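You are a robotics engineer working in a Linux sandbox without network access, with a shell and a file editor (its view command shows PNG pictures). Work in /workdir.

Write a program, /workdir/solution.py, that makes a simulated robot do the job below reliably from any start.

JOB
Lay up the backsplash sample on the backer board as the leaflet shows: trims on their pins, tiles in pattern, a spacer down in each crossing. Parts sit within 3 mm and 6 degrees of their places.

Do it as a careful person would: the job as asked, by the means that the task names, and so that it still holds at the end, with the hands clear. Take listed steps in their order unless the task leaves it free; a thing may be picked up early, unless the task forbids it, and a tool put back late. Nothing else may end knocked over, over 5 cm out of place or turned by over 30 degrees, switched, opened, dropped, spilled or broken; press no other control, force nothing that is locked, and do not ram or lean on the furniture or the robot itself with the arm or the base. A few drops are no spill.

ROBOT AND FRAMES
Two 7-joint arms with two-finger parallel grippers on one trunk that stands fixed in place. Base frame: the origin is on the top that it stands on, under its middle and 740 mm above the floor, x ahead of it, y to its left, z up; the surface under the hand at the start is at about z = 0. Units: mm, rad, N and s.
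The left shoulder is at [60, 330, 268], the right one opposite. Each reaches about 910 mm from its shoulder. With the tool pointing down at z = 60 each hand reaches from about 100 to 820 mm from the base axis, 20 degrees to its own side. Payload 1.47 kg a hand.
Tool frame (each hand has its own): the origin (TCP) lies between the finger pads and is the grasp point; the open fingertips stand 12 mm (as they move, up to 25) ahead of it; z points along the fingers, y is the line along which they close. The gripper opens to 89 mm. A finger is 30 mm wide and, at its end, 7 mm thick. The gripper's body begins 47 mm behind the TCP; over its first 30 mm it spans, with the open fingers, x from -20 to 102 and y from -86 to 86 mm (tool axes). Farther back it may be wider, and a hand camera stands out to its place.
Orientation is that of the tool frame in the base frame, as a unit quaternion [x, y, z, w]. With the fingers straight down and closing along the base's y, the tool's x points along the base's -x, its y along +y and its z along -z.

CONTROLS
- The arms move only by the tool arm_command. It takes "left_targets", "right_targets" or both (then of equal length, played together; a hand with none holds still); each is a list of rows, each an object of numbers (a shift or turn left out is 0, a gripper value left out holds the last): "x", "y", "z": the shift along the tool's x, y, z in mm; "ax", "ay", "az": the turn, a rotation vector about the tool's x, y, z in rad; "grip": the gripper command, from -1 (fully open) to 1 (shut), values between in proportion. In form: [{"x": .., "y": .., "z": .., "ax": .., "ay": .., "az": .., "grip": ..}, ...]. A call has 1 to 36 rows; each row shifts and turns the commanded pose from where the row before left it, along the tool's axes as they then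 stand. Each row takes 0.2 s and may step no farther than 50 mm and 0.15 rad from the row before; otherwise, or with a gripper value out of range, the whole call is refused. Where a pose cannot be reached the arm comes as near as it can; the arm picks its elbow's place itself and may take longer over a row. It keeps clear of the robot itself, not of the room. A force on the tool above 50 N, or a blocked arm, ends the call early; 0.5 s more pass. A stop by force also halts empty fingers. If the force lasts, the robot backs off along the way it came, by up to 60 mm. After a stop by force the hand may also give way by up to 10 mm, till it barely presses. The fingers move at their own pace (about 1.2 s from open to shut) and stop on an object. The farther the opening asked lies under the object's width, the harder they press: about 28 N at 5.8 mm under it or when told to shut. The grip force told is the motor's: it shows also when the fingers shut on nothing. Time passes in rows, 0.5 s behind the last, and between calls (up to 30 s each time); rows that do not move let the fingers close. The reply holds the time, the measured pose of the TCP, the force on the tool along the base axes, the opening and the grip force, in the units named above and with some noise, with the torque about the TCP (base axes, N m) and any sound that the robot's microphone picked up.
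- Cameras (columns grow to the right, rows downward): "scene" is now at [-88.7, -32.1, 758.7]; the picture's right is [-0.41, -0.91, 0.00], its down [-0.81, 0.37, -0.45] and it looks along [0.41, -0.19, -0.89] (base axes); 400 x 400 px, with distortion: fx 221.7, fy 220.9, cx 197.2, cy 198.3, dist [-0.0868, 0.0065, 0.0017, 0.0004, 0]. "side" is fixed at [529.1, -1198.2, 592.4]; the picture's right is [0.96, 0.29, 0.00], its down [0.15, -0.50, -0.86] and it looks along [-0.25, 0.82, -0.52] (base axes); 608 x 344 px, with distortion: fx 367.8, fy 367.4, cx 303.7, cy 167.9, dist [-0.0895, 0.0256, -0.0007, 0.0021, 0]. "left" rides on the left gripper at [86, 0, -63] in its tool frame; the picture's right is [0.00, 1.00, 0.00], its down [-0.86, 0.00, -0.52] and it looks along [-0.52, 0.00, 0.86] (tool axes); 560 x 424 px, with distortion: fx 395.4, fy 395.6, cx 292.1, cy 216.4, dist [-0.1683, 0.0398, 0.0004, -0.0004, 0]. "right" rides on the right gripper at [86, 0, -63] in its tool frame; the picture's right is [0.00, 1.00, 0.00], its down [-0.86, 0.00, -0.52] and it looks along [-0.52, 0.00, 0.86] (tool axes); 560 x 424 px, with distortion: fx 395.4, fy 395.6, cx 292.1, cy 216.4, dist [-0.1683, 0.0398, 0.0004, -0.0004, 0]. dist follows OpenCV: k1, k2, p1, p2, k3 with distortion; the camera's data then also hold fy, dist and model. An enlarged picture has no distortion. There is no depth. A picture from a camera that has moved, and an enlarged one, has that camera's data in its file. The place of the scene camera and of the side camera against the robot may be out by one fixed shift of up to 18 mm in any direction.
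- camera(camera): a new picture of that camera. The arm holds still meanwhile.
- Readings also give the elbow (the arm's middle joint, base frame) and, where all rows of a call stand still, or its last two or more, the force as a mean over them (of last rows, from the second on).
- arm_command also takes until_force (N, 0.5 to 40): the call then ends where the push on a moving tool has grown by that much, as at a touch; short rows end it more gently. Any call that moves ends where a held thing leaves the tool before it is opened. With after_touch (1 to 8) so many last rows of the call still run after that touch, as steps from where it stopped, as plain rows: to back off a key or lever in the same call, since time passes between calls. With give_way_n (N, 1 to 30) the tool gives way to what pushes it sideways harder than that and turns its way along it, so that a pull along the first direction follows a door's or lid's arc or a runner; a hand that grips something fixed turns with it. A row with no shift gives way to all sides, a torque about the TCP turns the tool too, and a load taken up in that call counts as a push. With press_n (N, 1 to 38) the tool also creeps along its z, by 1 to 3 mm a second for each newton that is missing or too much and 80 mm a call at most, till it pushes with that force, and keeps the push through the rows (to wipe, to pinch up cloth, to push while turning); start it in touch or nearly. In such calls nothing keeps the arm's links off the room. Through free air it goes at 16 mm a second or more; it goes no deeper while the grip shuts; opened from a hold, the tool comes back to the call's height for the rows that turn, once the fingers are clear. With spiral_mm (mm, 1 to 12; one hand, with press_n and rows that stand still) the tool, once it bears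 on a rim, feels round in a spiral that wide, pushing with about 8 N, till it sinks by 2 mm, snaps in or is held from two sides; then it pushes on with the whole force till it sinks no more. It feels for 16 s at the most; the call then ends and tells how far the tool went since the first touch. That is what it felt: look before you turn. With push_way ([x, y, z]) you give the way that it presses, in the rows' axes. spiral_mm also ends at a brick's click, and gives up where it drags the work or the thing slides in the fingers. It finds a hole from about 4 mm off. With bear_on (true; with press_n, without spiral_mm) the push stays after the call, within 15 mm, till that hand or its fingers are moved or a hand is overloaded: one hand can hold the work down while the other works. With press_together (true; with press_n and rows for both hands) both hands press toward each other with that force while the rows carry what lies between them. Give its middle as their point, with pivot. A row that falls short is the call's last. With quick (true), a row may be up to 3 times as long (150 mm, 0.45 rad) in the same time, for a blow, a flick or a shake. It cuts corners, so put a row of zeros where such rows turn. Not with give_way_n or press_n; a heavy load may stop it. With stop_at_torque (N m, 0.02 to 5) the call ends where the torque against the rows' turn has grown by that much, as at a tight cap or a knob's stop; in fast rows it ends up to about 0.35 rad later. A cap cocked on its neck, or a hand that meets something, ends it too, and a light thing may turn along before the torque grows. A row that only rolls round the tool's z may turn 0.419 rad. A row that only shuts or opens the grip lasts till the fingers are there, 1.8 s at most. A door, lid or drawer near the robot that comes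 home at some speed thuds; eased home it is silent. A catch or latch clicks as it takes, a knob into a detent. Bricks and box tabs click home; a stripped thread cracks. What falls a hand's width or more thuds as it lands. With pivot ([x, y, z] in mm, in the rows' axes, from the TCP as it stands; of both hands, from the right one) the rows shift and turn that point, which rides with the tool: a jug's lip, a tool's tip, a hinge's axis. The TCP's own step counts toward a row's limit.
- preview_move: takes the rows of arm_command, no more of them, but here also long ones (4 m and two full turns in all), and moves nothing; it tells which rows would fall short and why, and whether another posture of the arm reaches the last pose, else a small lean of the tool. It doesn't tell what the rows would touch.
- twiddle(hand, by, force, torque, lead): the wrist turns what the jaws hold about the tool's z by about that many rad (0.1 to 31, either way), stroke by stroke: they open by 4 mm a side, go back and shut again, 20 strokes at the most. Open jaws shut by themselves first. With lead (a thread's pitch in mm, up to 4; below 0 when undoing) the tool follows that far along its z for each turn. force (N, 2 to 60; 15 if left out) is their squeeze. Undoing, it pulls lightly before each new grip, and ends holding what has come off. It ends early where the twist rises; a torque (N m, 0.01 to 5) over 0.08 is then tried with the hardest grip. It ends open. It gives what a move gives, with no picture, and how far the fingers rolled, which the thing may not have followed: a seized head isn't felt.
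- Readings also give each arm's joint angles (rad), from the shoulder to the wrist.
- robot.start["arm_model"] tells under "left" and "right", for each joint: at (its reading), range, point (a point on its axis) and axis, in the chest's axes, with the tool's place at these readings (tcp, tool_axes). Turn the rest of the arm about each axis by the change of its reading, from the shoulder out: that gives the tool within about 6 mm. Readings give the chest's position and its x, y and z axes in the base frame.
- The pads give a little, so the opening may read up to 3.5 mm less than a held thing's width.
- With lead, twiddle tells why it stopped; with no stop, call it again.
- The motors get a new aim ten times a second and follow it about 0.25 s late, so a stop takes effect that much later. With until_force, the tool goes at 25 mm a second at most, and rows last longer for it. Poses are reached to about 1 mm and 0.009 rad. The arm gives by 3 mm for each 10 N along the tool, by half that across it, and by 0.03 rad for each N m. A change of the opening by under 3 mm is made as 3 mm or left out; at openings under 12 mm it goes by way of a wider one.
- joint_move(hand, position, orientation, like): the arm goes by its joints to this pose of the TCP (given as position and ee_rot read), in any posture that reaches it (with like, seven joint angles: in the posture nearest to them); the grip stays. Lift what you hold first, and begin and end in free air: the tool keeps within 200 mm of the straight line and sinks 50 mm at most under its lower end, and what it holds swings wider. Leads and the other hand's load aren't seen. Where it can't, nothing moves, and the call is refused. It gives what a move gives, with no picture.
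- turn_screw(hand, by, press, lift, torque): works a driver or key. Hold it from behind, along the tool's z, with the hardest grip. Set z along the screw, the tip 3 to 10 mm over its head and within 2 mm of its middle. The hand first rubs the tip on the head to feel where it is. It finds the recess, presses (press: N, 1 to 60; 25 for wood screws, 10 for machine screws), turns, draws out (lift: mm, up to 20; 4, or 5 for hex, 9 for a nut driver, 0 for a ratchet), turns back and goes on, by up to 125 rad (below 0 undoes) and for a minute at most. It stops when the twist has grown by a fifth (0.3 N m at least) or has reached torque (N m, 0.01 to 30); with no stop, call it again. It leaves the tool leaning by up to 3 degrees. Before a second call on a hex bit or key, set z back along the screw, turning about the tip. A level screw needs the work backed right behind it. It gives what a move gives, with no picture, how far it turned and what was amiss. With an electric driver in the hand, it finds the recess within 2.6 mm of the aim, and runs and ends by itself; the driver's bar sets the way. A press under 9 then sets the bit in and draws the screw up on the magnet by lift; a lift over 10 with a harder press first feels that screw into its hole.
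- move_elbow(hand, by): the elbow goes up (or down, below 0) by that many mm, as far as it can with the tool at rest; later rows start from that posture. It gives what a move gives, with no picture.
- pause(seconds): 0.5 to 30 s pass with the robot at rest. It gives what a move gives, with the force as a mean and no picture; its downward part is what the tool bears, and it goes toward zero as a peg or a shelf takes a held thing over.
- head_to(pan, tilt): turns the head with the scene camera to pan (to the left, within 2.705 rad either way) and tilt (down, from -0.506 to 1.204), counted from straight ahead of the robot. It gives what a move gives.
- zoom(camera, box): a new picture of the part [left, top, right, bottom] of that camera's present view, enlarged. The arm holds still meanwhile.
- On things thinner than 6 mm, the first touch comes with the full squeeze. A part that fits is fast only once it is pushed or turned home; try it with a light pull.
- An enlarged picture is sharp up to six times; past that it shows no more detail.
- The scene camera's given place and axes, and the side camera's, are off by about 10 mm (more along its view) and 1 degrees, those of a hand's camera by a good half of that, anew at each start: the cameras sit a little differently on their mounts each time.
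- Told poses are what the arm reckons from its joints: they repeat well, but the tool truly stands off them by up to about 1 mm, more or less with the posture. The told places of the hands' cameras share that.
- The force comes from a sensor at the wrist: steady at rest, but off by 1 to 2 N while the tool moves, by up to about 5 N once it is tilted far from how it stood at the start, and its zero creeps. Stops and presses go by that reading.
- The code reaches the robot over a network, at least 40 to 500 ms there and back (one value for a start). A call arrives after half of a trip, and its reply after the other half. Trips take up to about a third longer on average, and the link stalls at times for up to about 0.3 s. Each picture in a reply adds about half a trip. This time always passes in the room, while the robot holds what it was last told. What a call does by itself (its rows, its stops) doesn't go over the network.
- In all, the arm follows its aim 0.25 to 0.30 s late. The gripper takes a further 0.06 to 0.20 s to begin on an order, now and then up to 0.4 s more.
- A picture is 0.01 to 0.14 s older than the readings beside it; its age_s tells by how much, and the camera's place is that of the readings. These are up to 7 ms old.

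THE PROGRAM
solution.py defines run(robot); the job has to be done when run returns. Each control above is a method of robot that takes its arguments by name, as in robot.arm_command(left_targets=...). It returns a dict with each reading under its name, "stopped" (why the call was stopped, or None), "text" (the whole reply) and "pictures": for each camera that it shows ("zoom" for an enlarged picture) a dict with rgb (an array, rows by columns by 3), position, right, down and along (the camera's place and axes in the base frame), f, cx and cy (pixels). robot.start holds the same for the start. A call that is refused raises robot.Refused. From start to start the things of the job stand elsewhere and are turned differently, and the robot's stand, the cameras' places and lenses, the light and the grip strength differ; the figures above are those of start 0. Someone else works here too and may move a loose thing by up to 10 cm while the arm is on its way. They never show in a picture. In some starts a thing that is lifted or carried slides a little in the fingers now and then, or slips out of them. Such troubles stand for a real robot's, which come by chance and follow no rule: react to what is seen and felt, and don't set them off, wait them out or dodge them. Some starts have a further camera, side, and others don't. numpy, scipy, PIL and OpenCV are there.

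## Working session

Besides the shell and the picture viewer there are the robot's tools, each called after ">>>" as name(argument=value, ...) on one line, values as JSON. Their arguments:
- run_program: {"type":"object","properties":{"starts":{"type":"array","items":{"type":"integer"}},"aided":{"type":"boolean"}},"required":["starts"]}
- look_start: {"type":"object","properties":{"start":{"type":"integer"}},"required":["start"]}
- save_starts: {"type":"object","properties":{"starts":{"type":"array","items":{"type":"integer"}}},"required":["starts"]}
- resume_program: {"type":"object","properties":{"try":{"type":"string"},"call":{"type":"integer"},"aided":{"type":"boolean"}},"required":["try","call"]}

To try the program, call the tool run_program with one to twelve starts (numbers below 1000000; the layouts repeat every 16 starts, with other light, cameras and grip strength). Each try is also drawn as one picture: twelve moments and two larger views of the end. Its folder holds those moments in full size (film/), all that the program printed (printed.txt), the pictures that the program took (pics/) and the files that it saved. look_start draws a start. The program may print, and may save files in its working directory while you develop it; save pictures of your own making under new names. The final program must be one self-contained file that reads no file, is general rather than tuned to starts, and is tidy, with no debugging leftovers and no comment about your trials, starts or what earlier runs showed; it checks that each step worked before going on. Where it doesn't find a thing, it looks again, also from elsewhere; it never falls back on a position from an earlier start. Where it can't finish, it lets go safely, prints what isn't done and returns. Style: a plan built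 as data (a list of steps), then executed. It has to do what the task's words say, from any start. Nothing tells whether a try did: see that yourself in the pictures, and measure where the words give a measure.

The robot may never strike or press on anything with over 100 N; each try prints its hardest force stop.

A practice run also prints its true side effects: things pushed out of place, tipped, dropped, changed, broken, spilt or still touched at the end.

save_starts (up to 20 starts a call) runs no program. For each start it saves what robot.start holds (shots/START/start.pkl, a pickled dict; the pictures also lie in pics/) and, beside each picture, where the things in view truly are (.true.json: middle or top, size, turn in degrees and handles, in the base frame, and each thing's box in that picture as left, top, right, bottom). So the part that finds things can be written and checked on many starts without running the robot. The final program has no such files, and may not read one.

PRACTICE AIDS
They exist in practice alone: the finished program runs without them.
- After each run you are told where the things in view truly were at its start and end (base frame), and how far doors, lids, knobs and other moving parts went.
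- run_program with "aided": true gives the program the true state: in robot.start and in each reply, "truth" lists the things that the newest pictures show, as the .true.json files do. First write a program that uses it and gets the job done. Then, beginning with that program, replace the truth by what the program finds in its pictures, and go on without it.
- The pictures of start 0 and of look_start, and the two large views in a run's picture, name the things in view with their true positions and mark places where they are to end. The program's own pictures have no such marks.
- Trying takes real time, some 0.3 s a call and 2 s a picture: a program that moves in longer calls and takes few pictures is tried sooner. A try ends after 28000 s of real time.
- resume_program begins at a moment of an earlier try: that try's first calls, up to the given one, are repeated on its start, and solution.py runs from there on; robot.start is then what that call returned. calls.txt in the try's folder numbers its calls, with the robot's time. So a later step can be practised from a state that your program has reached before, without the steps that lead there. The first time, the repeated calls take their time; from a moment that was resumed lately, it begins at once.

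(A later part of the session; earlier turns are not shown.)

```bash
cd /workdir && wc -l src/* && cat src/p1_geometry.py src/p2_things.py
```

```text
  236 src/p1_geometry.py
  155 src/p2_things.py
  224 src/p3_vision.py
  240 src/p4_arm.py
  235 src/p5_mover.py
  398 src/p6_bench.py
  248 src/p7_handler.py
  263 src/p8_job.py
 1999 total
"""Lay up the backsplash sample: two trims, twelve tiles and six spacers on the backer board.

The hand cameras find the board, the leaflet (an obstacle) and the loose parts, and are calibrated
on the board's own lines.  PLAN is then worked off step by step.  Every part is lined up with the
board in one picture, set down by touch and looked at again before the next step begins.

Units are mm and rad.  Poses are 4 x 4 matrices, in the base frame unless said otherwise.
"""
import copy
import itertools
from dataclasses import dataclass, field, replace

import cv2
import numpy as np
from scipy.ndimage import gaussian_filter1d
from scipy.optimize import linprog
from scipy.spatial import ConvexHull
from scipy.spatial.transform import Rotation

# ------------------------------------------------------------------------------------ geometry

PI = np.pi
FINGERS_DOWN = np.diag([1.0, -1.0, -1.0, 1.0])


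def pose(x=0.0, y=0.0, z=0.0, yaw=0.0):
    c, s = np.cos(yaw), np.sin(yaw)
    return np.array([[c, -s, 0, x], [s, c, 0, y], [0, 0, 1, z], [0, 0, 0, 1.0]])


def twist(change):
    """The pose given by a shift and a rotation vector."""
    result = np.eye(4)
    result[:3, :3] = cv2.Rodrigues(np.array(change[3:], float))[0]
    result[:3, 3] = change[:3]
    return result


def untwist(frame):
    return np.concatenate([frame[:3, 3], cv2.Rodrigues(frame[:3, :3])[0].ravel()])


def frame_of(position, axes):
    result = np.eye(4)
    result[:3, :3] = Rotation.from_matrix(np.transpose(axes)).as_matrix()
    result[:3, 3] = position
    return result


def inverse(frame):
    return np.linalg.inv(frame)


def apply(frame, points):
    return np.asarray(points, float) @ frame[:3, :3].T + frame[:3, 3]


def heading(frame):
    return np.arctan2(frame[1, 0], frame[0, 0])


def level(frame):
    return pose(*frame[:3, 3], heading(frame))


def tilt(frame):
    return np.arccos(min(abs(frame[2, 2]), 1))


def raised(frame, by):
    return pose(z=by) @ frame


def at_height(frame, z):
    return raised(frame, z - frame[2, 3])


def wrap(angle, period=2 * PI):
    return (angle + period / 2) % period - period / 2


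def pitched(angle):
    return twist([0, 0, 0, 0, angle, 0])


def turned_like(frame, model, period):
    """The frame, turned by whole periods to head as nearly as it can like the model."""
    turn = heading(model) - heading(frame)
    return frame @ pose(yaw=turn - wrap(turn, period))


def norm(vectors):
    return np.linalg.norm(vectors, axis=-1)


def unit(vectors):
    return vectors / np.maximum(norm(vectors), 1e-9)[..., None]


def apart(a, b):
    """The level distance between two poses."""
    return norm(a[:2, 3] - b[:2, 3])


def alike(a, b, distance, degrees):
    change = untwist(inverse(a) @ b)
    return norm(change[:3]) < distance and norm(change[3:]) < np.radians(degrees)


def between(a, b, step, turn):
    """Poses on the straight way from a to b, the last being b, at most step and turn apart."""
    change = untwist(inverse(a) @ b)
    count = int(np.ceil(max(norm(change[:3]) / step, norm(change[3:]) / turn, 1e-6)))
    return [a @ twist(change * k / count) for k in range(1, count + 1)]


def lattice(xs, ys, zs):
    return np.array(list(itertools.product(xs, ys, zs)), float)


class Solid:
    """A convex body."""

    def __init__(self, corners):
        self.hull = ConvexHull(corners)
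        self.planes = np.unique(self.hull.equations.round(5), axis=0)
        self.middle = (self.hull.max_bound + self.hull.min_bound) / 2
        self.half = (self.hull.max_bound - self.hull.min_bound) / 2
        self.frame = np.eye(4)
        self.depth = 1.0        # it hides a point if it is met within this share of the way there

    def at(self, frame):
        moved = copy.copy(self)
        moved.frame = frame @ self.frame
        return moved

    def grown(self, by):
        larger = copy.copy(self)
        larger.planes, larger.half = self.planes - (0, 0, 0, by), self.half + by
        return larger

    def as_backdrop(self):
        """The body as one that also hides what is in front of it, by being of the same colour."""
        backdrop = copy.copy(self)
        backdrop.depth = np.inf
        return backdrop

    def distance(self, points):
        """How far the points lie from the body's bounding box."""
        local = apply(inverse(self.frame), points) - self.middle
        return norm(np.maximum(np.abs(local) - self.half, 0))

    def passage(self, starts, ends):
        """The share of their way at which rays enter the body; infinite where they miss it."""
        back = inverse(self.frame)
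        starts = apply(back, starts)
        rate = (apply(back, ends) - starts) @ self.planes[:, :3].T
        cut = -(0.15 + self.planes[:, 3] + starts @ self.planes[:, :3].T) / np.where(rate == 0, 1e-9, rate)
        enter = np.where(rate < 0, cut, 0).max(axis=-1)
        return np.where(enter < np.where(rate >= 0, cut, np.inf).min(axis=-1), enter, np.inf)

    def hides(self, eye, points):
        return self.passage(eye, points) < self.depth

    def top(self, points):
        """The height of the body's upper side over or under the points; zero beside it."""
        feet = points * (1, 1, 0)
        return np.maximum(100.15 - 100 * self.passage(feet + (0, 0, 100), feet), 0)


def block(*layers):
    """A body about the z axis from layers of (half length, half width, z)."""
    return Solid(np.vstack([lattice((-x, x), (-y, y), (z,)) for x, y, z in layers]))


def box(half_length, half_width, bottom, top):
    return block((half_length, half_width, bottom), (half_length, half_width, top))


def drum(*layers):
    """A round body about the z axis from layers of (radius, z)."""
    angles = np.arange(32) * PI / 16
    return Solid([(r * np.cos(a), r * np.sin(a), z) for r, z in layers for a in angles])


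# A sketch is an array of marks by which a thing is recognised.  Each mark holds a point, the way
# its edge runs, the normals of the two faces that meet there, and a tint: weights on the logarithms
# of red, green and blue whose sum falls by about one across the edge, from the thing outward.

def stroke(a, b, normals, tint, step):
    a, b = np.array(a, float), np.array(b, float)
    count = max(1, round(norm(b - a) / step))
    return np.array([[a + (b - a) * (k + 0.5) / count, unit(b - a), *normals, tint]
                     for k in range(count)])


def drawn_line(a, b, tint, step):
    return stroke(a, b, ((0, 0, 1), (0, 0, -1)), tint, step)


def placed_sketch(frame, sketch):
    moved = sketch.copy()
    moved[:, :4] = sketch[:, :4] @ frame[:3, :3].T
    moved[:, 0] += frame[:3, 3]
    return moved


def outline(solid, tint, step):
    hull, strokes = solid.hull, []
    for face, neighbours in enumerate(hull.neighbors):
        for corner, other in enumerate(neighbours):
            normals = hull.equations[[face, other], :3]
            if face < other and normals[0] @ normals[1] < 0.999:
                a, b = hull.points[np.delete(hull.simplices[face], corner)]
                strokes.append(stroke(a, b, normals, tint, step))
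    return placed_sketch(solid.frame, np.concatenate(strokes))


@dataclass
class Model:
    """What a thing looks like: its sketch, and the bodies of it that may hide some of its marks."""
    sketch: np.ndarray
    bodies: tuple = ()


def rim_probes(half_length, half_width, inside, outside, step):
    """Pairs of points just inside and just outside a rectangle."""
    pairs = []
    for sign in (-1, 1):
        for x in np.linspace(inside - half_length, half_length - inside, round(2 * half_length / step)):
            pairs.append([(x, sign * (half_width - inside)), (x, sign * (half_width + outside))])
        for y in np.linspace(inside - half_width, half_width - inside, max(3, round(2 * half_width / step))):
            pairs.append([(sign * (half_length - inside), y), (sign * (half_length + outside), y)])
    return np.array(pairs)


# -------------------------------------------------------------------------- the things and the plan

@dataclass(eq=False)
class Kind:
    """A sort of part.  Its frame lies in the middle of its underside, x along its length."""
    name: str
    body: Solid
    model: Model
    tint: np.ndarray
    hue: tuple                  # ranges of log(red / green) and log(green / blue) against grey
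    width: float                # between the finger pads
    tip_height: float           # of the fingertips over its underside, when it is held
    shifts: tuple               # how far from its middle, toward the camera, it may be gripped
    probes: np.ndarray = None
    symmetry: float = PI
    sides: int = 2              # the number of ways round that the hand can take it
    leans: tuple = (0,)         # of the hand that takes it, about the line between the pads

    @property
    def is_spacer(self):
        return self.probes is None

    @property
    def height(self):
        return 2 * self.body.half[2]

    def footprint(self, margin, z=0.0):
        """Points all over its underside, widened by the margin."""
        return lattice(*(np.linspace(-half, half, int(half / 3) + 2) for half in self.body.half[:2] + margin), (z,))


def tile_kind(name, width, tint, hue):
    half, tint = width / 2, np.array(tint)
    glaze = block((51.9, half - 0.1, 5.3), (51.9, half - 0.1, 7.9), (50.8, half - 1.2, 9))
    return Kind(name, box(52, half, 0, 9), Model(outline(glaze, tint, 3)), tint, hue, width, 0.6,
                (0, 15, -15, 30), rim_probes(52, half, 3, 5, 9))


def trim_kind():
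    body, tint = box(98, 8, 0, 12), np.array([0, 3.0, -3.0])
    holes = [outline(drum((3.85, 11.9), (3.85, 12)).at(pose(x)), (-0.6, -0.6, 0), 1) for x in (-70, 70)]
    return Kind("trim", body, Model(np.concatenate([outline(body, tint, 3), *holes])), tint,
                ((0.0, 0.45), (0.39, 2.0)), 16, 1.2, (5, 20, 35), rim_probes(98, 8, 3, 13, 11))


def spacer_kind(name, body, lie, **grip):
    """A cross of blades under a flange and a knob.  The roll of a fallen one's blades is left open."""
    blade, tint = block((11, 0.75, 0), (11, 1.5, 2.3), (11, 1.5, 9)), np.array([1.4, -1.4, 0])
    head = [drum((11, 9), (11, 10.5)), drum((7, 10), (7, 26.6), (5.6, 28))]
    cross = [blade, blade.at(pose(yaw=PI / 2))]
    drawn, plain = (head, [drum((11, 0), (11, 9))]) if tilt(lie) else (cross + head, [])
    model = Model(np.concatenate([outline(lump.at(lie), tint, 1) for lump in drawn]),
                  [lump.at(lie).as_backdrop() for lump in drawn + plain])
    return Kind(name, body, model, tint, ((0.55, 3.0), (-0.4, 0.4)), 14, **grip)


GREEN = tile_kind("green tile", 50, (-3.5, 3.5, 0), ((-0.7, -0.11), (0.03, 0.45)))
WHITE = tile_kind("white tile", 50, (0, 0, 2.2), ((-0.08, 0.07), (-0.1, 0.1)))
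LINER = tile_kind("blue liner", 34, (-1.8, 0, 1.8), ((-1.5, -0.04), (-1.2, -0.14)))
TRIM = trim_kind()
SPACER = spacer_kind("spacer", box(11, 11, 0, 28), pose(),
                     tip_height=11.6, shifts=(0,), symmetry=PI / 2, sides=8, leans=(0, 0.22, -0.22))
ON_ITS_SIDE = pose(-2.75, 0, 10.67) @ pitched(1.815) @ pose(z=-10.5)        # on the rims of flange and knob
FALLEN = spacer_kind("fallen spacer", box(15.6, 11, 0, 24), ON_ITS_SIDE,
                     tip_height=1.2, shifts=(12.5,), symmetry=2 * PI, sides=1, leans=(-0.28,))
RIGHTED = pose(9.5) @ pitched(0.35) @ pose(-9.5) @ inverse(ON_ITS_SIDE)     # let go like this, it rocks upright
KINDS = (GREEN, WHITE, LINER, TRIM, SPACER)

# The board's frame lies on the table under its middle, x along the batten and y away from it.
BOARD_TOP = 12.0
SLAB = block((185, 115, 0), (185, 115, 11), (184, 114, BOARD_TOP))
BATTEN = block((160, 9, 11), (160, 9, 18), (159.2, 8.2, 19)).at(pose(y=-104))
NOT_WOOD = np.array([-2.8, 0, 2.8])
WOOD_HUE = ((0.07, 0.26), (0.14, 0.36))
INK = np.array([-4.0, -4.0, -4.0])
BOARD_SKETCH = np.concatenate(
    [[mark for mark in outline(SLAB, NOT_WOOD, 5) if mark[0, 1] > -110 or abs(mark[0, 0]) > 165],
     [mark for mark in outline(BATTEN, -NOT_WOOD, 6) if mark[0, 1] > -97 or abs(mark[0, 0]) > 159]]
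    + [drawn_line((-157, y, BOARD_TOP), (157, y, BOARD_TOP), INK, 4) for y in (-43, 11, 49, 103)]
    + [drawn_line((x, -88, BOARD_TOP), (x, 104, BOARD_TOP), INK, 4) for x in (-54, 54)])
BOARD_PROBES = np.array(
    [pair for pair in rim_probes(185, 115, 6, 14, 20) if pair[1, 1] > -115]
    + [[(x, -88), (x, -104)] for x in range(-150, 151, 20)]
    + [[(s * 174, y), (s * 146, y)] for s in (-1, 1) for y in (-101, -104, -107, -110)])

# The leaflet is a card that leans back on a foot; its frame lies in the middle of its lower edge.
CARD = box(212, 150, -3, 0).at(twist([0, 75, 130, PI / 3, 0, 0]))
CARD_FOOT = box(213, 50, 0, 165).at(pose(y=150))
CARD_MODEL = Model(np.array([mark for mark in outline(CARD, NOT_WOOD, 8) if mark[0, 2] < 90]))
LEAFLET_SHAPE = Solid(np.vstack([lattice((-222, 222), (-8, 205), (-1,)), lattice((-222, 222), (145, 160), (272,))]))
LEAFLET_PROBES = np.array(
    [[(x, 7), (x, -7)] for x in range(-200, 201, 20)]
    + [[(s * 202, y), (s * 222, y)] for s in (-1, 1) for y in (3, 6, 9, 12)])

JOINT = 4.0
FINGER_ROOM = 15.0


@dataclass(frozen=True)
class Step:
    """One part and its place on the board."""
    name: str
    kind: Kind
    x: float
    y: float
    yaw: float = 0.0
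    lead: float = 0.0           # a tile is set down this far out, for the finger, and pushed home
    then_check: bool = False    # whether the whole board is looked over after this step

    @property
    def place(self):
        return pose(self.x, self.y, BOARD_TOP, self.yaw)


def row(number, y, ends, middle, lead=FINGER_ROOM - JOINT):
    places = (("left", -108.2, ends), ("right", 108.2, ends), ("middle", 0, middle))
    return [Step(f"{side} {kind.name} of row {number}", kind, x, y, lead=lead) for side, x, kind in places]


def checked(*steps):
    return [*steps[:-1], replace(steps[-1], then_check=True)]


PLAN = [
    Step("left trim", TRIM, -169.4, 3, PI / 2),
    Step("right trim", TRIM, 169.4, 3, PI / 2),
    *checked(*row(1, -69.9, ends=WHITE, middle=GREEN, lead=FINGER_ROOM),
             *row(2, -15.7, ends=GREEN, middle=WHITE),
             *row(3, 30.5, ends=LINER, middle=LINER),
             *row(4, 76.7, ends=WHITE, middle=GREEN)),
    *checked(*(Step(f"{side} spacer over row {number}", SPACER, x, y)
               for number, y in ((1, -42.8), (2, 11.4), (3, 49.6)) for side, x in (("left", -54), ("right", 54)))),
]


@dataclass(eq=False)
class Part:
    kind: Kind
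    at: np.ndarray
    seen_from: float = np.inf   # the camera's distance when it was measured

    @property
    def solid(self):
        return self.kind.body.at(self.at)

    def may_be(self, kind, at):
        """Whether something of that kind at that pose has to be this part."""
        overlaps = self.solid.distance(at[:3, 3]) < 3 and abs((at - self.at)[2, 3]) < 3
        return kind.width == self.kind.width and (overlaps or apart(at, self.at) < 20)


class Setback(Exception):
    """Something did not go as meant; the step may be tried again."""
```

```bash
cd /workdir && cat src/p4_arm.py
```

```text
# ---------------------------------------------------------------------------------------- arms

WIDEST = 88.9
FINGER_THICKNESS = 7.7
WRIST_LENGTH = 247.0                # from the TCP back to the sixth joint
UPRIGHT_WRIST = 0.0
FLIPPED_WRISTS = (2.8, -2.8)        # angles of the fifth joint with which the hand gets close to its base
UPPER_ARM = (*((along, 0, 50) for along in range(0, 251, 50)), *((along, 75, 50) for along in (0, 55, 110)))
FOREARM = (*((back, 0, 52) for back in range(0, 351, 50)), (0, -52, 40), (50, -52, 36), (100, -35, 36))
HEAD_POST = (box(56, 38, 0, 125).at(pose(-30)), box(62, 35, 0, 860).at(pose(-70)))


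def fingertip(opening):
    """How far the fingertips stand ahead of the TCP."""
    return np.interp(opening, (0, 15, 33, 50, 67, 89), (24.6, 25.6, 25.3, 23.5, 20, 13))


def finger_shapes(opening):
    """The two fingers in the tool's frame, a little larger than they are."""
    tip = fingertip(opening)
    layers = ((12, 10, tip + 1.5), (17, 17, tip - 14), (17, 32, -47))
    return [Solid(np.vstack([lattice((-x, x), side * (opening / 2 + np.array([-1.2, y])), (z,))
                             for x, y, z in layers])) for side in (-1, 1)]


def hand_balls(opening):
    """Balls (x, y, z, radius) in the tool's frame that fill the gripper and its camera."""
    tip, y = fingertip(opening), opening / 2
    finger = [(x, y + 4, tip - 4, 4) for x in (-9, -3, 3, 9)]
    finger += [(x, y + 7, tip - 24, 9) for x in (-7, 7)]
    finger += [(0, y + 13, tip - 48, 19), (0, y + 18, -62, 24), (0, 22, -105, 38)]
    body = [(86, 0, -68, 23), (84, 0, -80, 20), (55, 0, -90, 28), (-40, 0, -96, 24), (-40, 0, -114, 24),
            (0, -48, -172, 16), (0, 0, -150, 42), (0, 0, -195, 42), (0, 0, -247, 48)]
    return np.array([(x, side * y, z, r) for x, y, z, r in finger for side in (-1, 1)] + body)


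class Arm:
    """One arm: its kinematics, its latest readings and its moves."""

    def __init__(self, robot, side):
        self.robot, self.side = robot, side
        model = robot.start["arm_model"][side]
        chest = frame_of(robot.start["chest position"], robot.start["chest axes"])
        self.zero, self.limits = np.array(model["at"]), np.array(model["range"])
        self.pivots = apply(chest, model["point"])
        self.axes = unit(np.array(model["axis"]) @ chest[:3, :3].T)
        self.tool_at_zero = chest @ frame_of(model["tcp"], model["tool_axes"])
        self.screws = np.zeros((7, 4, 4))
        self.screws[:, :3, :3] = np.cross(np.eye(3), self.axes[:, None])
        self.screws[:, :3, 3] = np.cross(self.pivots, self.axes)
        self.base = self.pivots[0, :2]
        self.sense = np.sign(self.axes[0, 2])
        self.column = np.array([(*self.base, 30 + 40 * k, r) for k, r in enumerate((90, 90, 78, 76, 72, 64, 56))])
        self.column_shape = drum((70, -1), (66, 40), (62, 330)).at(pose(*self.base))
        self.mount = np.eye(4)                          # the camera's true place from its told one
        self.grey = np.log([118, 110, 98])              # the board as this camera shows it
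        self.board = None                               # the board as this arm reckons it
        self.read(robot.start)
        self.aim = self.tool                            # the commanded pose, which rows go on from
        self.rest = self.angles                         # its posture while the other arm works
        self.trail = []                                 # postures that it came by, as a way back

    # Kinematics.

    def links(self, angles):
        turn = (np.asarray(angles) - self.zero)[..., None, None]
        frames = np.eye(4) + np.sin(turn) * self.screws + (1 - np.cos(turn)) * (self.screws @ self.screws)
        for k in range(1, 7):
            frames[..., k, :, :] = frames[..., k - 1, :, :] @ frames[..., k, :, :]
        return frames

    def joint_places(self, frames):
        return np.einsum("...kij,kj->...ki", frames[..., :3, :3], self.pivots) + frames[..., :3, 3]

    def tool_at(self, angles):
        return self.links(angles)[..., 6, :, :] @ self.tool_at_zero

    def solve(self, goal, angles, still=()):
        """The nearest joint angles that reach the goal without moving the joints named in still."""
        angles = np.array(angles, float)
        for _ in range(30):
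            frames = self.links(angles)
            tool = frames[6] @ self.tool_at_zero
            error = np.concatenate([(goal - tool)[:3, 3] / 300,
                                    cv2.Rodrigues(goal[:3, :3] @ tool[:3, :3].T)[0].ravel()])
            if norm(error) < 1e-3:
                return angles
            axes = np.einsum("kij,kj->ki", frames[:, :3, :3], self.axes)
            slope = np.hstack([np.cross(axes, tool[:3, 3] - self.joint_places(frames)) / 300, axes])
            slope[list(still)] = 0
            move = slope @ np.linalg.solve(slope.T @ slope + 1e-4 * np.eye(6), error)
            angles += move * min(1, 0.4 / np.abs(move).max())
        return None

    def allows(self, angles):
        return angles is not None and (np.abs(angles - self.limits.mean(axis=1))
                                       < np.ptp(self.limits, axis=1) / 2 - 0.025).all()

    def polar(self, frame):
        x, y = frame[:2, 3] - self.base
        return np.hypot(x, y), np.arctan2(y, x)

    def polar_pose(self, radius, bearing, z, yaw):
        x, y = self.base + radius * np.array([np.cos(bearing), np.sin(bearing)])
        return pose(x, y, z, yaw) @ FINGERS_DOWN

    def posture(self, goal, wrist):
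        """Joint angles for the goal with the elbow up and the fifth joint at the given angle."""
        bearing = self.polar(goal)[1]
        roll = wrap(self.sense * (bearing - heading(goal)) + wrist)
        bend = 1.2 if wrist == UPRIGHT_WRIST else -0.5
        angles = self.solve(goal, (self.sense * bearing, 0, 0, 2.0, wrist, bend, roll), still=(4,))
        if angles is not None:
            angles[6] = wrap(angles[6])
        return angles if self.allows(angles) else None

    def track(self, path, angles):
        """The postures that the arm goes through along a path, or None if it cannot."""
        postures = []
        for goal in path:
            free = self.solve(goal, angles)
            angles = free if self.allows(free) else self.solve(goal, angles, still=(4,))
            if not self.allows(angles):
                return None
            postures.append(angles)
        return np.array(postures)

    def paths(self, start, end, angles):
        """Ways for the tool between two poses, swinging round the arm's base where they are long."""
        (r0, b0), (r1, b1) = self.polar(start), self.polar(end)
        roll = wrap(angles[6] + self.sense * (b1 - b0 - heading(end) + heading(start))) - angles[6]
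        turn = b1 - b0 - self.sense * roll
        if apart(start, end) < 190 and abs(turn) < 0.8:
            yield between(start, end, 30, 0.14)
            return
        for middle in ((r0 + r1) / 2, r0, r1, 200, 450, 620):
            length = np.hypot(abs(r0 - middle) + abs(r1 - middle), max(r0, r1, middle) * (b1 - b0))
            shares = np.linspace(0, 1, int(max(length / 26, abs(turn) / 0.135)) + 2)[1:-1]
            radii = r0 * (1 - shares) ** 3 + 3 * middle * shares * (1 - shares) + r1 * shares ** 3
            yield [self.polar_pose(radius, b0 + (b1 - b0) * (3 - 2 * share) * share ** 2,
                                   start[2, 3] + (end - start)[2, 3] * share, heading(start) + turn * share)
                   for radius, share in zip(radii, shares)] + [end]

    def link_balls(self, postures):
        """Balls (x, y, z, radius) along the upper arm and the forearm, with their one-sided brackets."""
        frames = self.links(postures)
        _, shoulder, _, elbow, _, wrist, _ = np.moveaxis(self.joint_places(frames), -2, 0)
        axes = self.sense * np.einsum("...kij,kj->k...i", frames[..., :3, :3], self.axes)
        balls = [(shoulder + along * axes[2] + aside * axes[1], radius) for along, aside, radius in UPPER_ARM]
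        balls += [(elbow + aside * axes[3], 54) for aside in (-45, 10)]
        balls += [(wrist - back * axes[4] + aside * axes[5], radius) for back, aside, radius in FOREARM]
        return np.stack([np.insert(centre, 3, radius, axis=-1) for centre, radius in balls], axis=-2)

    # Readings and moves.

    def read(self, reply):
        turn = Rotation.from_quat(reply[f"{self.side}_ee_rot"]).as_matrix()
        self.tool = frame_of(reply[f"{self.side}_position"], turn.T)
        self.angles = np.array(reply[f"{self.side}_joint angles"])
        self.opening = reply[f"{self.side}_width"]
        self.stopped = reply["stopped"]

    def rows(self, path):
        steps = [untwist(inverse(a) @ b) for a, b in zip([self.aim, *path], path)]
        return [dict(zip(("x", "y", "z", "ax", "ay", "az"), map(float, step))) for step in steps]

    def follow(self, stops, step=42.0, opening=None, **options):
        """Move the tool straight from stop to stop.  Tells whether it got to the last one."""
        path = [self.aim]
        for stop in stops:
            path += between(path[-1], stop, step, 0.145)
        for first in range(1, len(path), 36):
            part = path[first:first + 36]
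            rows = self.rows(part)
            if opening is not None:
                rows[0]["grip"] = self.grip_value(opening)
            self.read(self.robot.arm_command(**{f"{self.side}_targets": rows}, **options))
            if not self.stopped and not alike(part[-1], self.tool, 3, 1.7):      # it may still be on its way
                self.read(self.robot.pause(seconds=1))
            if self.stopped or not alike(part[-1], self.tool, 3, 1.7):
                self.take_up_aim([self.aim, *part])
                return False
            self.aim = part[-1]
        return True

    def take_up_aim(self, path):
        """After a stop, the commanded pose lies on the path as far as the tool got."""
        dense = [goal for a, b in zip(path, path[1:]) for goal in between(a, b, 0.5, 0.005)]
        gaps = [norm(untwist(inverse(goal) @ self.tool) * (1, 1, 1, 100, 100, 100)) for goal in dense]
        self.aim = dense[np.argmin(gaps)] if min(gaps) < 2.5 else self.tool

    def go(self, *stops, **options):
        if not self.follow(stops, **options):
            raise Setback(f"the {self.side} hand did not get where it was sent")

    def go_exactly(self, goal):
        """Go to the goal, and make up for it if the tool comes to rest beside it."""
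        self.go(goal)
        off = self.tool[:2, 3] - goal[:2, 3]
        if norm(off) > 0.6:
            self.aim = pose(*off * 0.7) @ self.aim
            self.go(goal)

    def feel_down(self, by, force, slowly=3):
        """Lower the tool, the last bit slowly, till it meets something.  Tells how far short of by it stopped."""
        goal = raised(self.aim, -by)
        path = between(self.aim, raised(goal, min(slowly, by - 0.5)), 3.5, 1)
        self.follow(path + between(path[-1], goal, 1.51, 1), step=3.6, until_force=force)
        return self.tool[2, 3] - goal[2, 3]

    @staticmethod
    def grip_value(opening):
        return float(np.clip(1 - 2 * opening / WIDEST, -1, 1))

    def set_opening(self, opening):
        self.read(self.robot.arm_command(**{f"{self.side}_targets": [{"grip": self.grip_value(opening)}]}))

    def reaches(self, legs):
        """Ask the robot whether it can take the tool along the legs of a route."""
        path, ends = sum(legs, []), np.cumsum([len(leg) for leg in legs]) - 1
        picks = np.union1d(ends, np.linspace(0, ends[-1], 37 - len(legs)).round().astype(int))
        reply = self.robot.preview_move(**{f"{self.side}_targets": self.rows([path[k] for k in picks])})
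        return "fall short" not in reply["text"]

    def swing(self, angles, goal):
        """Go by the joints to the goal, in the given posture.  Tells whether that worked."""
        turn = Rotation.from_matrix(goal[:3, :3]).as_quat()
        try:
            self.read(self.robot.joint_move(hand=self.side, position=goal[:3, 3].tolist(),
                                            orientation=turn.tolist(), like=np.asarray(angles).tolist()))
        except self.robot.Refused:
            return False
        arrived = not self.stopped and norm((self.tool - goal)[:3, 3]) < 3
        self.aim = goal if arrived else self.tool
        return arrived and np.abs(self.angles - angles).max() < 0.5

    def picture(self):
        return Picture(self.robot.camera(camera=self.side)["pictures"][self.side], self)
```

```bash
cd /workdir && cat src/p5_mover.py
```

```text
# ------------------------------------------------------------------------------ motion planning

TALLEST = 290.0             # nothing on the bench stands higher
SAFE_HEIGHT = 350.0         # of the TCP
LOOK_HEIGHT = 100.0
CARRY_HEIGHT = 45.0         # of a carried part's underside
RELEASE = 4.0               # the fingers open by this much to let a part go
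LOOK, GRASP, LIFT, CARRY, HOVER, SEAT = range(6)        # the stops of a route that moves a part


def carried_along(frames, balls):
    """Where balls that ride with a frame are for each of its poses."""
    centres = np.einsum("...ij,bj->...bi", frames[..., :3, :3], balls[:, :3]) + frames[..., None, :3, 3]
    return np.concatenate([centres, np.broadcast_to(balls[:, 3:], (*centres.shape[:-1], 1))], axis=-1)


def gap(moving, fixed):
    """The least gap between two sets of balls, for each pose of the moving set."""
    return (norm(moving[:, :, None, :3] - fixed[:, :3]) - moving[..., 3:] - fixed[:, 3]).min(axis=(1, 2))


@dataclass
class Route:
    """One of the ways to do a manoeuvre: tool poses to pass, and what the hand does on them."""
    stops: list
    opening: float
    cost: float = 0.0
    arm: Arm = None             # None leaves the choice free
    part: Part = None           # the part that the fingers may touch
    hold: np.ndarray = None     # the tool in the part's frame, if the part is carried
    turn: float = 0.0           # which of the part's like turns it is set down in
    legs: list = field(default_factory=list)

    def balls(self, stop):
        """The hand and its load on the way to a stop."""
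        if self.hold is None or stop <= LIFT:
            return hand_balls(self.opening)
        if stop == SEAT:
            return hand_balls(self.part.kind.width + RELEASE)
        half = self.part.kind.body.half
        spans = [np.linspace(-h + 7, h - 7, int(h / 8) + 1) for h in half[:2]]
        centres = apply(inverse(self.hold), lattice(*spans, (10,)))
        return np.vstack([hand_balls(self.part.kind.width), np.c_[centres, np.full(len(centres), 10)]])


class Mover:
    """Moves one arm at a time clear of the bench's things, with the other one parked."""

    def __init__(self, robot):
        self.arms = [Arm(robot, side) for side in ("left", "right")]
        self.active = None
        self.tall = list(HEAD_POST)
        self.worktop = None         # the area known to hold nothing but the board and the parts

    def low_things(self, but=None):
        return []

    def add_to_worktop(self, points):
        known = [] if self.worktop is None else self.worktop.points[self.worktop.vertices]
        self.worktop = ConvexHull([*known, *points[:, :2]])

    def off_worktop(self, points):
        """How far the points lie outside the worktop; below zero inside it."""
        if self.worktop is None:
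            return np.full(points.shape[:-1], np.inf)
        return (points[..., :2] @ self.worktop.equations[:, :2].T + self.worktop.equations[:, 2]).max(axis=-1)

    def other(self, arm):
        return self.arms[1 - self.arms.index(arm)]

    def hand_slack(self, hand, spare):
        """The room that the hand's balls have left at each pose: to tall things, and to low ones."""
        centres, radii = hand[..., :3], hand[..., 3]
        tall = [(solid.distance(centres) - radii).min(axis=1) - 6 for solid in self.tall]
        tall += [gap(hand, arm.column) for arm in self.arms]
        low = [centres[..., 2] - np.clip(2.2 * (self.off_worktop(centres) - 60), 0.5, TALLEST)]
        if (centres[..., 2] - radii).min() < 50:
            low += [solid.distance(centres) for solid in self.low_things(spare)]
        return np.min(tall, axis=0), (np.min(low, axis=0) - radii).min(axis=1)

    def slack(self, arm, postures, balls, spare=None):
        """The room that the whole arm has left in each posture, with the other arm at its rest."""
        hand, links = carried_along(arm.tool_at(postures), balls), arm.link_balls(postures)
        tall, low = self.hand_slack(hand, spare)
        room = [solid.distance(links[..., :3]) - 10 for solid in self.tall]
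        room.append(links[..., 2] - np.clip(110 + self.off_worktop(links), 45, 110))
        other = self.other(arm)
        resting = np.vstack([other.link_balls(other.rest),
                             carried_along(other.tool_at(other.rest), hand_balls(WIDEST))])
        return np.min([tall, (np.min(room, axis=0) - links[..., 3]).min(axis=1),
                       gap(links, resting) - 20, gap(hand, resting) - 20], axis=0), low

    def swings_clear(self, arm, start, end, margin):
        """Whether a move by the joints is free, with the margin away from its ends."""
        postures = np.linspace(start, end, int(np.abs(end - start).max() / 0.05) + 2)
        tall, low = self.slack(arm, postures, hand_balls(arm.opening))
        places = arm.tool_at(postures)[:, :3, 3]
        from_ends = np.minimum(norm(places - places[0]), norm(places - places[-1]))
        needed = margin * np.minimum(from_ends / 100, 1) + min(tall[0], low[0], 0) - 0.1
        sunk = min(places[0, 2], places[-1, 2]) - places[:, 2].min()
        return (np.minimum(tall, low) >= needed).all() and sunk < 45

    @staticmethod
    def postures_round(arm, posture, sideways):
        """Postures above a given one and, if so wished, beside it."""
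        tool = arm.tool_at(posture)
        radius, bearing = arm.polar(tool)
        radii = np.unique([radius, *np.clip([radius - 100, radius + 130], 300, 530)])
        places = [(r, bearing, z) for z in (SAFE_HEIGHT + 20, 300, 210, 130) if z > tool[2, 3] for r in radii]
        places += [(r, bearing + aside / r, tool[2, 3] + 20) for r in radii for aside in (-150, -60, 60, 150) if sideways]
        ways = [arm.solve(arm.polar_pose(*place, heading(tool)), posture, still=(4,)) for place in places]
        ways += [arm.posture(arm.polar_pose(r, bearing, SAFE_HEIGHT + 25, yaw), UPRIGHT_WRIST)
                 for r, yaw in ((np.clip(radius, 300, 530), heading(tool)), (330, bearing))]
        return [way for way in ways if arm.allows(way)]

    def chain(self, arm, end):
        """The shortest list of postures by which the arm can swing to the end, or None."""
        for margin, sideways in ((25, False), (6, False), (6, True)):
            chains, unreached = [[arm.angles]], None
            for chain in chains:
                if self.swings_clear(arm, chain[-1], end, margin):
                    return [*chain, end]
                if unreached is None:
                    unreached = [way for each in (arm.angles, end) for way in self.postures_round(arm, each, sideways)]
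                    unreached += arm.trail[-8:] * sideways
                free = [self.swings_clear(arm, chain[-1], way, margin) for way in unreached]
                chains += [[*chain, way] for way in itertools.compress(unreached, free)]
                unreached = [way for way, reached in zip(unreached, free) if not reached]
        return None

    def travel(self, arm, angles, goal):
        """Take the empty hand to the goal by the joints.  Tells whether that worked."""
        chain = self.chain(arm, angles)
        if chain is None:
            return False
        arm.trail += chain
        postures = []
        for start, end in zip(chain, chain[1:]):
            postures += list(np.linspace(start, end, int(abs(end[0] - start[0]) / 1.3) + 2)[1:])
        return all(arm.swing(posture, arm.tool_at(posture)) for posture in postures[:-1]) and arm.swing(angles, goal)

    def withdraw(self, arm, height=LOOK_HEIGHT):
        if arm.aim[2, 3] < height - 5:
            arm.follow([at_height(arm.aim, height)])

    def park(self, arm):
        self.withdraw(arm)
        for bearing in np.sign(arm.base[1]) * np.radians((95, 75, 115)):
            goal = arm.polar_pose(400, bearing, SAFE_HEIGHT + 50, bearing)
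            if self.travel(arm, arm.posture(goal, UPRIGHT_WRIST), goal):
                arm.rest = arm.angles
                return True
        return False

    def trace(self, arm, angles, route, from_here):
        """Go through a route in thought.  Gives its legs as lists of poses, or None."""
        legs = []
        for stop, (start, end) in enumerate(zip([arm.aim, *route.stops], route.stops)):
            if stop == 0 and not from_here:
                paths = [[end]]
            else:
                paths = arm.paths(start, end, angles)
            for path in paths:
                postures = arm.track(path, angles)
                if postures is not None and np.min(self.slack(arm, postures, route.balls(stop), route.part)) >= 0:
                    break
            else:
                return None
            legs.append(path)
            angles = postures[-1]
        return legs

    def candidates(self, routes):
        """Routes with an arm and a wrist (None: as it stands), the most comfortable first."""
        ranked = []
        for route in routes:
            wrists = [stop @ pose(z=-WRIST_LENGTH) for stop in route.stops]
            farthest = 728 + 100 * max(tilt(stop) for stop in route.stops)
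            for arm in [route.arm] if route.arm else self.arms:
                radii, bearings = np.transpose([arm.polar(wrist) for wrist in wrists])
                if radii.min() < 110 or radii.max() > farthest or np.abs(bearings).max() > 2.9:
                    continue
                cost = route.cost + 2 * (arm is not self.active) + max(radii.max() - 640, 0) / 50
                cramped = max(260 - radii.min(), 0) / 25
                first = route.stops[0]
                if (arm is self.active and apart(first, arm.aim) < 130 and abs((first - arm.aim)[2, 3]) < 130
                        and abs(wrap(heading(first) - heading(arm.aim))) < 0.8):
                    ranked.append((cost - 1.5 + min(cramped, 1), route, arm, None))
                if radii.min() > 195:
                    twisted = np.abs(wrap(bearings - [heading(stop) for stop in route.stops])).max()
                    ranked.append((cost + cramped + max(twisted - 2.4, 0), route, arm, UPRIGHT_WRIST))
                if radii.max() < 570 and first[2, 3] < 260:
                    ranked += [(cost + 4, route, arm, wrist) for wrist in FLIPPED_WRISTS]
        return [entry[1:] for entry in sorted(ranked, key=lambda entry: entry[0])]

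    def ways(self, routes):
        """The routes that can be done, each with its arm and first posture, best first."""
        fitting = {}
        for route, arm, wrist in self.candidates(routes):
            if id(route) not in fitting:
                fitting[id(route)] = all(
                    np.min(self.hand_slack(carried_along(stop[None], route.balls(k)), route.part)) >= 0
                    for k, stop in enumerate(route.stops))
            if not fitting[id(route)]:
                continue
            angles = arm.angles if wrist is None else arm.posture(route.stops[0], wrist)
            legs = angles is not None and self.trace(arm, angles, route, wrist is None)
            if legs:
                yield replace(route, arm=arm, legs=legs), None if wrist is None else angles

    def possible(self, routes):
        return next(self.ways(routes), None) is not None

    def enter(self, routes):
        """Bring a hand to the first stop of the best route.  Gives that route, or None."""
        for route, angles in itertools.islice(self.ways(routes), 8):
            arm = route.arm
            if self.active not in (None, arm) and not self.park(self.active):
                raise Setback("an arm cannot be parked")
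            self.active = arm
            if angles is None:
                arm.trail.append(arm.angles)
                arrived = arm.follow(route.legs[0], opening=route.opening)
            else:
                self.withdraw(arm, min(LOOK_HEIGHT, route.stops[0][2, 3]))
                if abs(arm.opening - route.opening) > 4:
                    arm.set_opening(route.opening)
                arrived = self.travel(arm, angles, route.stops[0])
            if arrived and abs(arm.opening - route.opening) > 4:
                arm.set_opening(route.opening)
            if arrived and (len(route.legs) == 1 or arm.reaches(route.legs[1:])):
                return route
        return None
```

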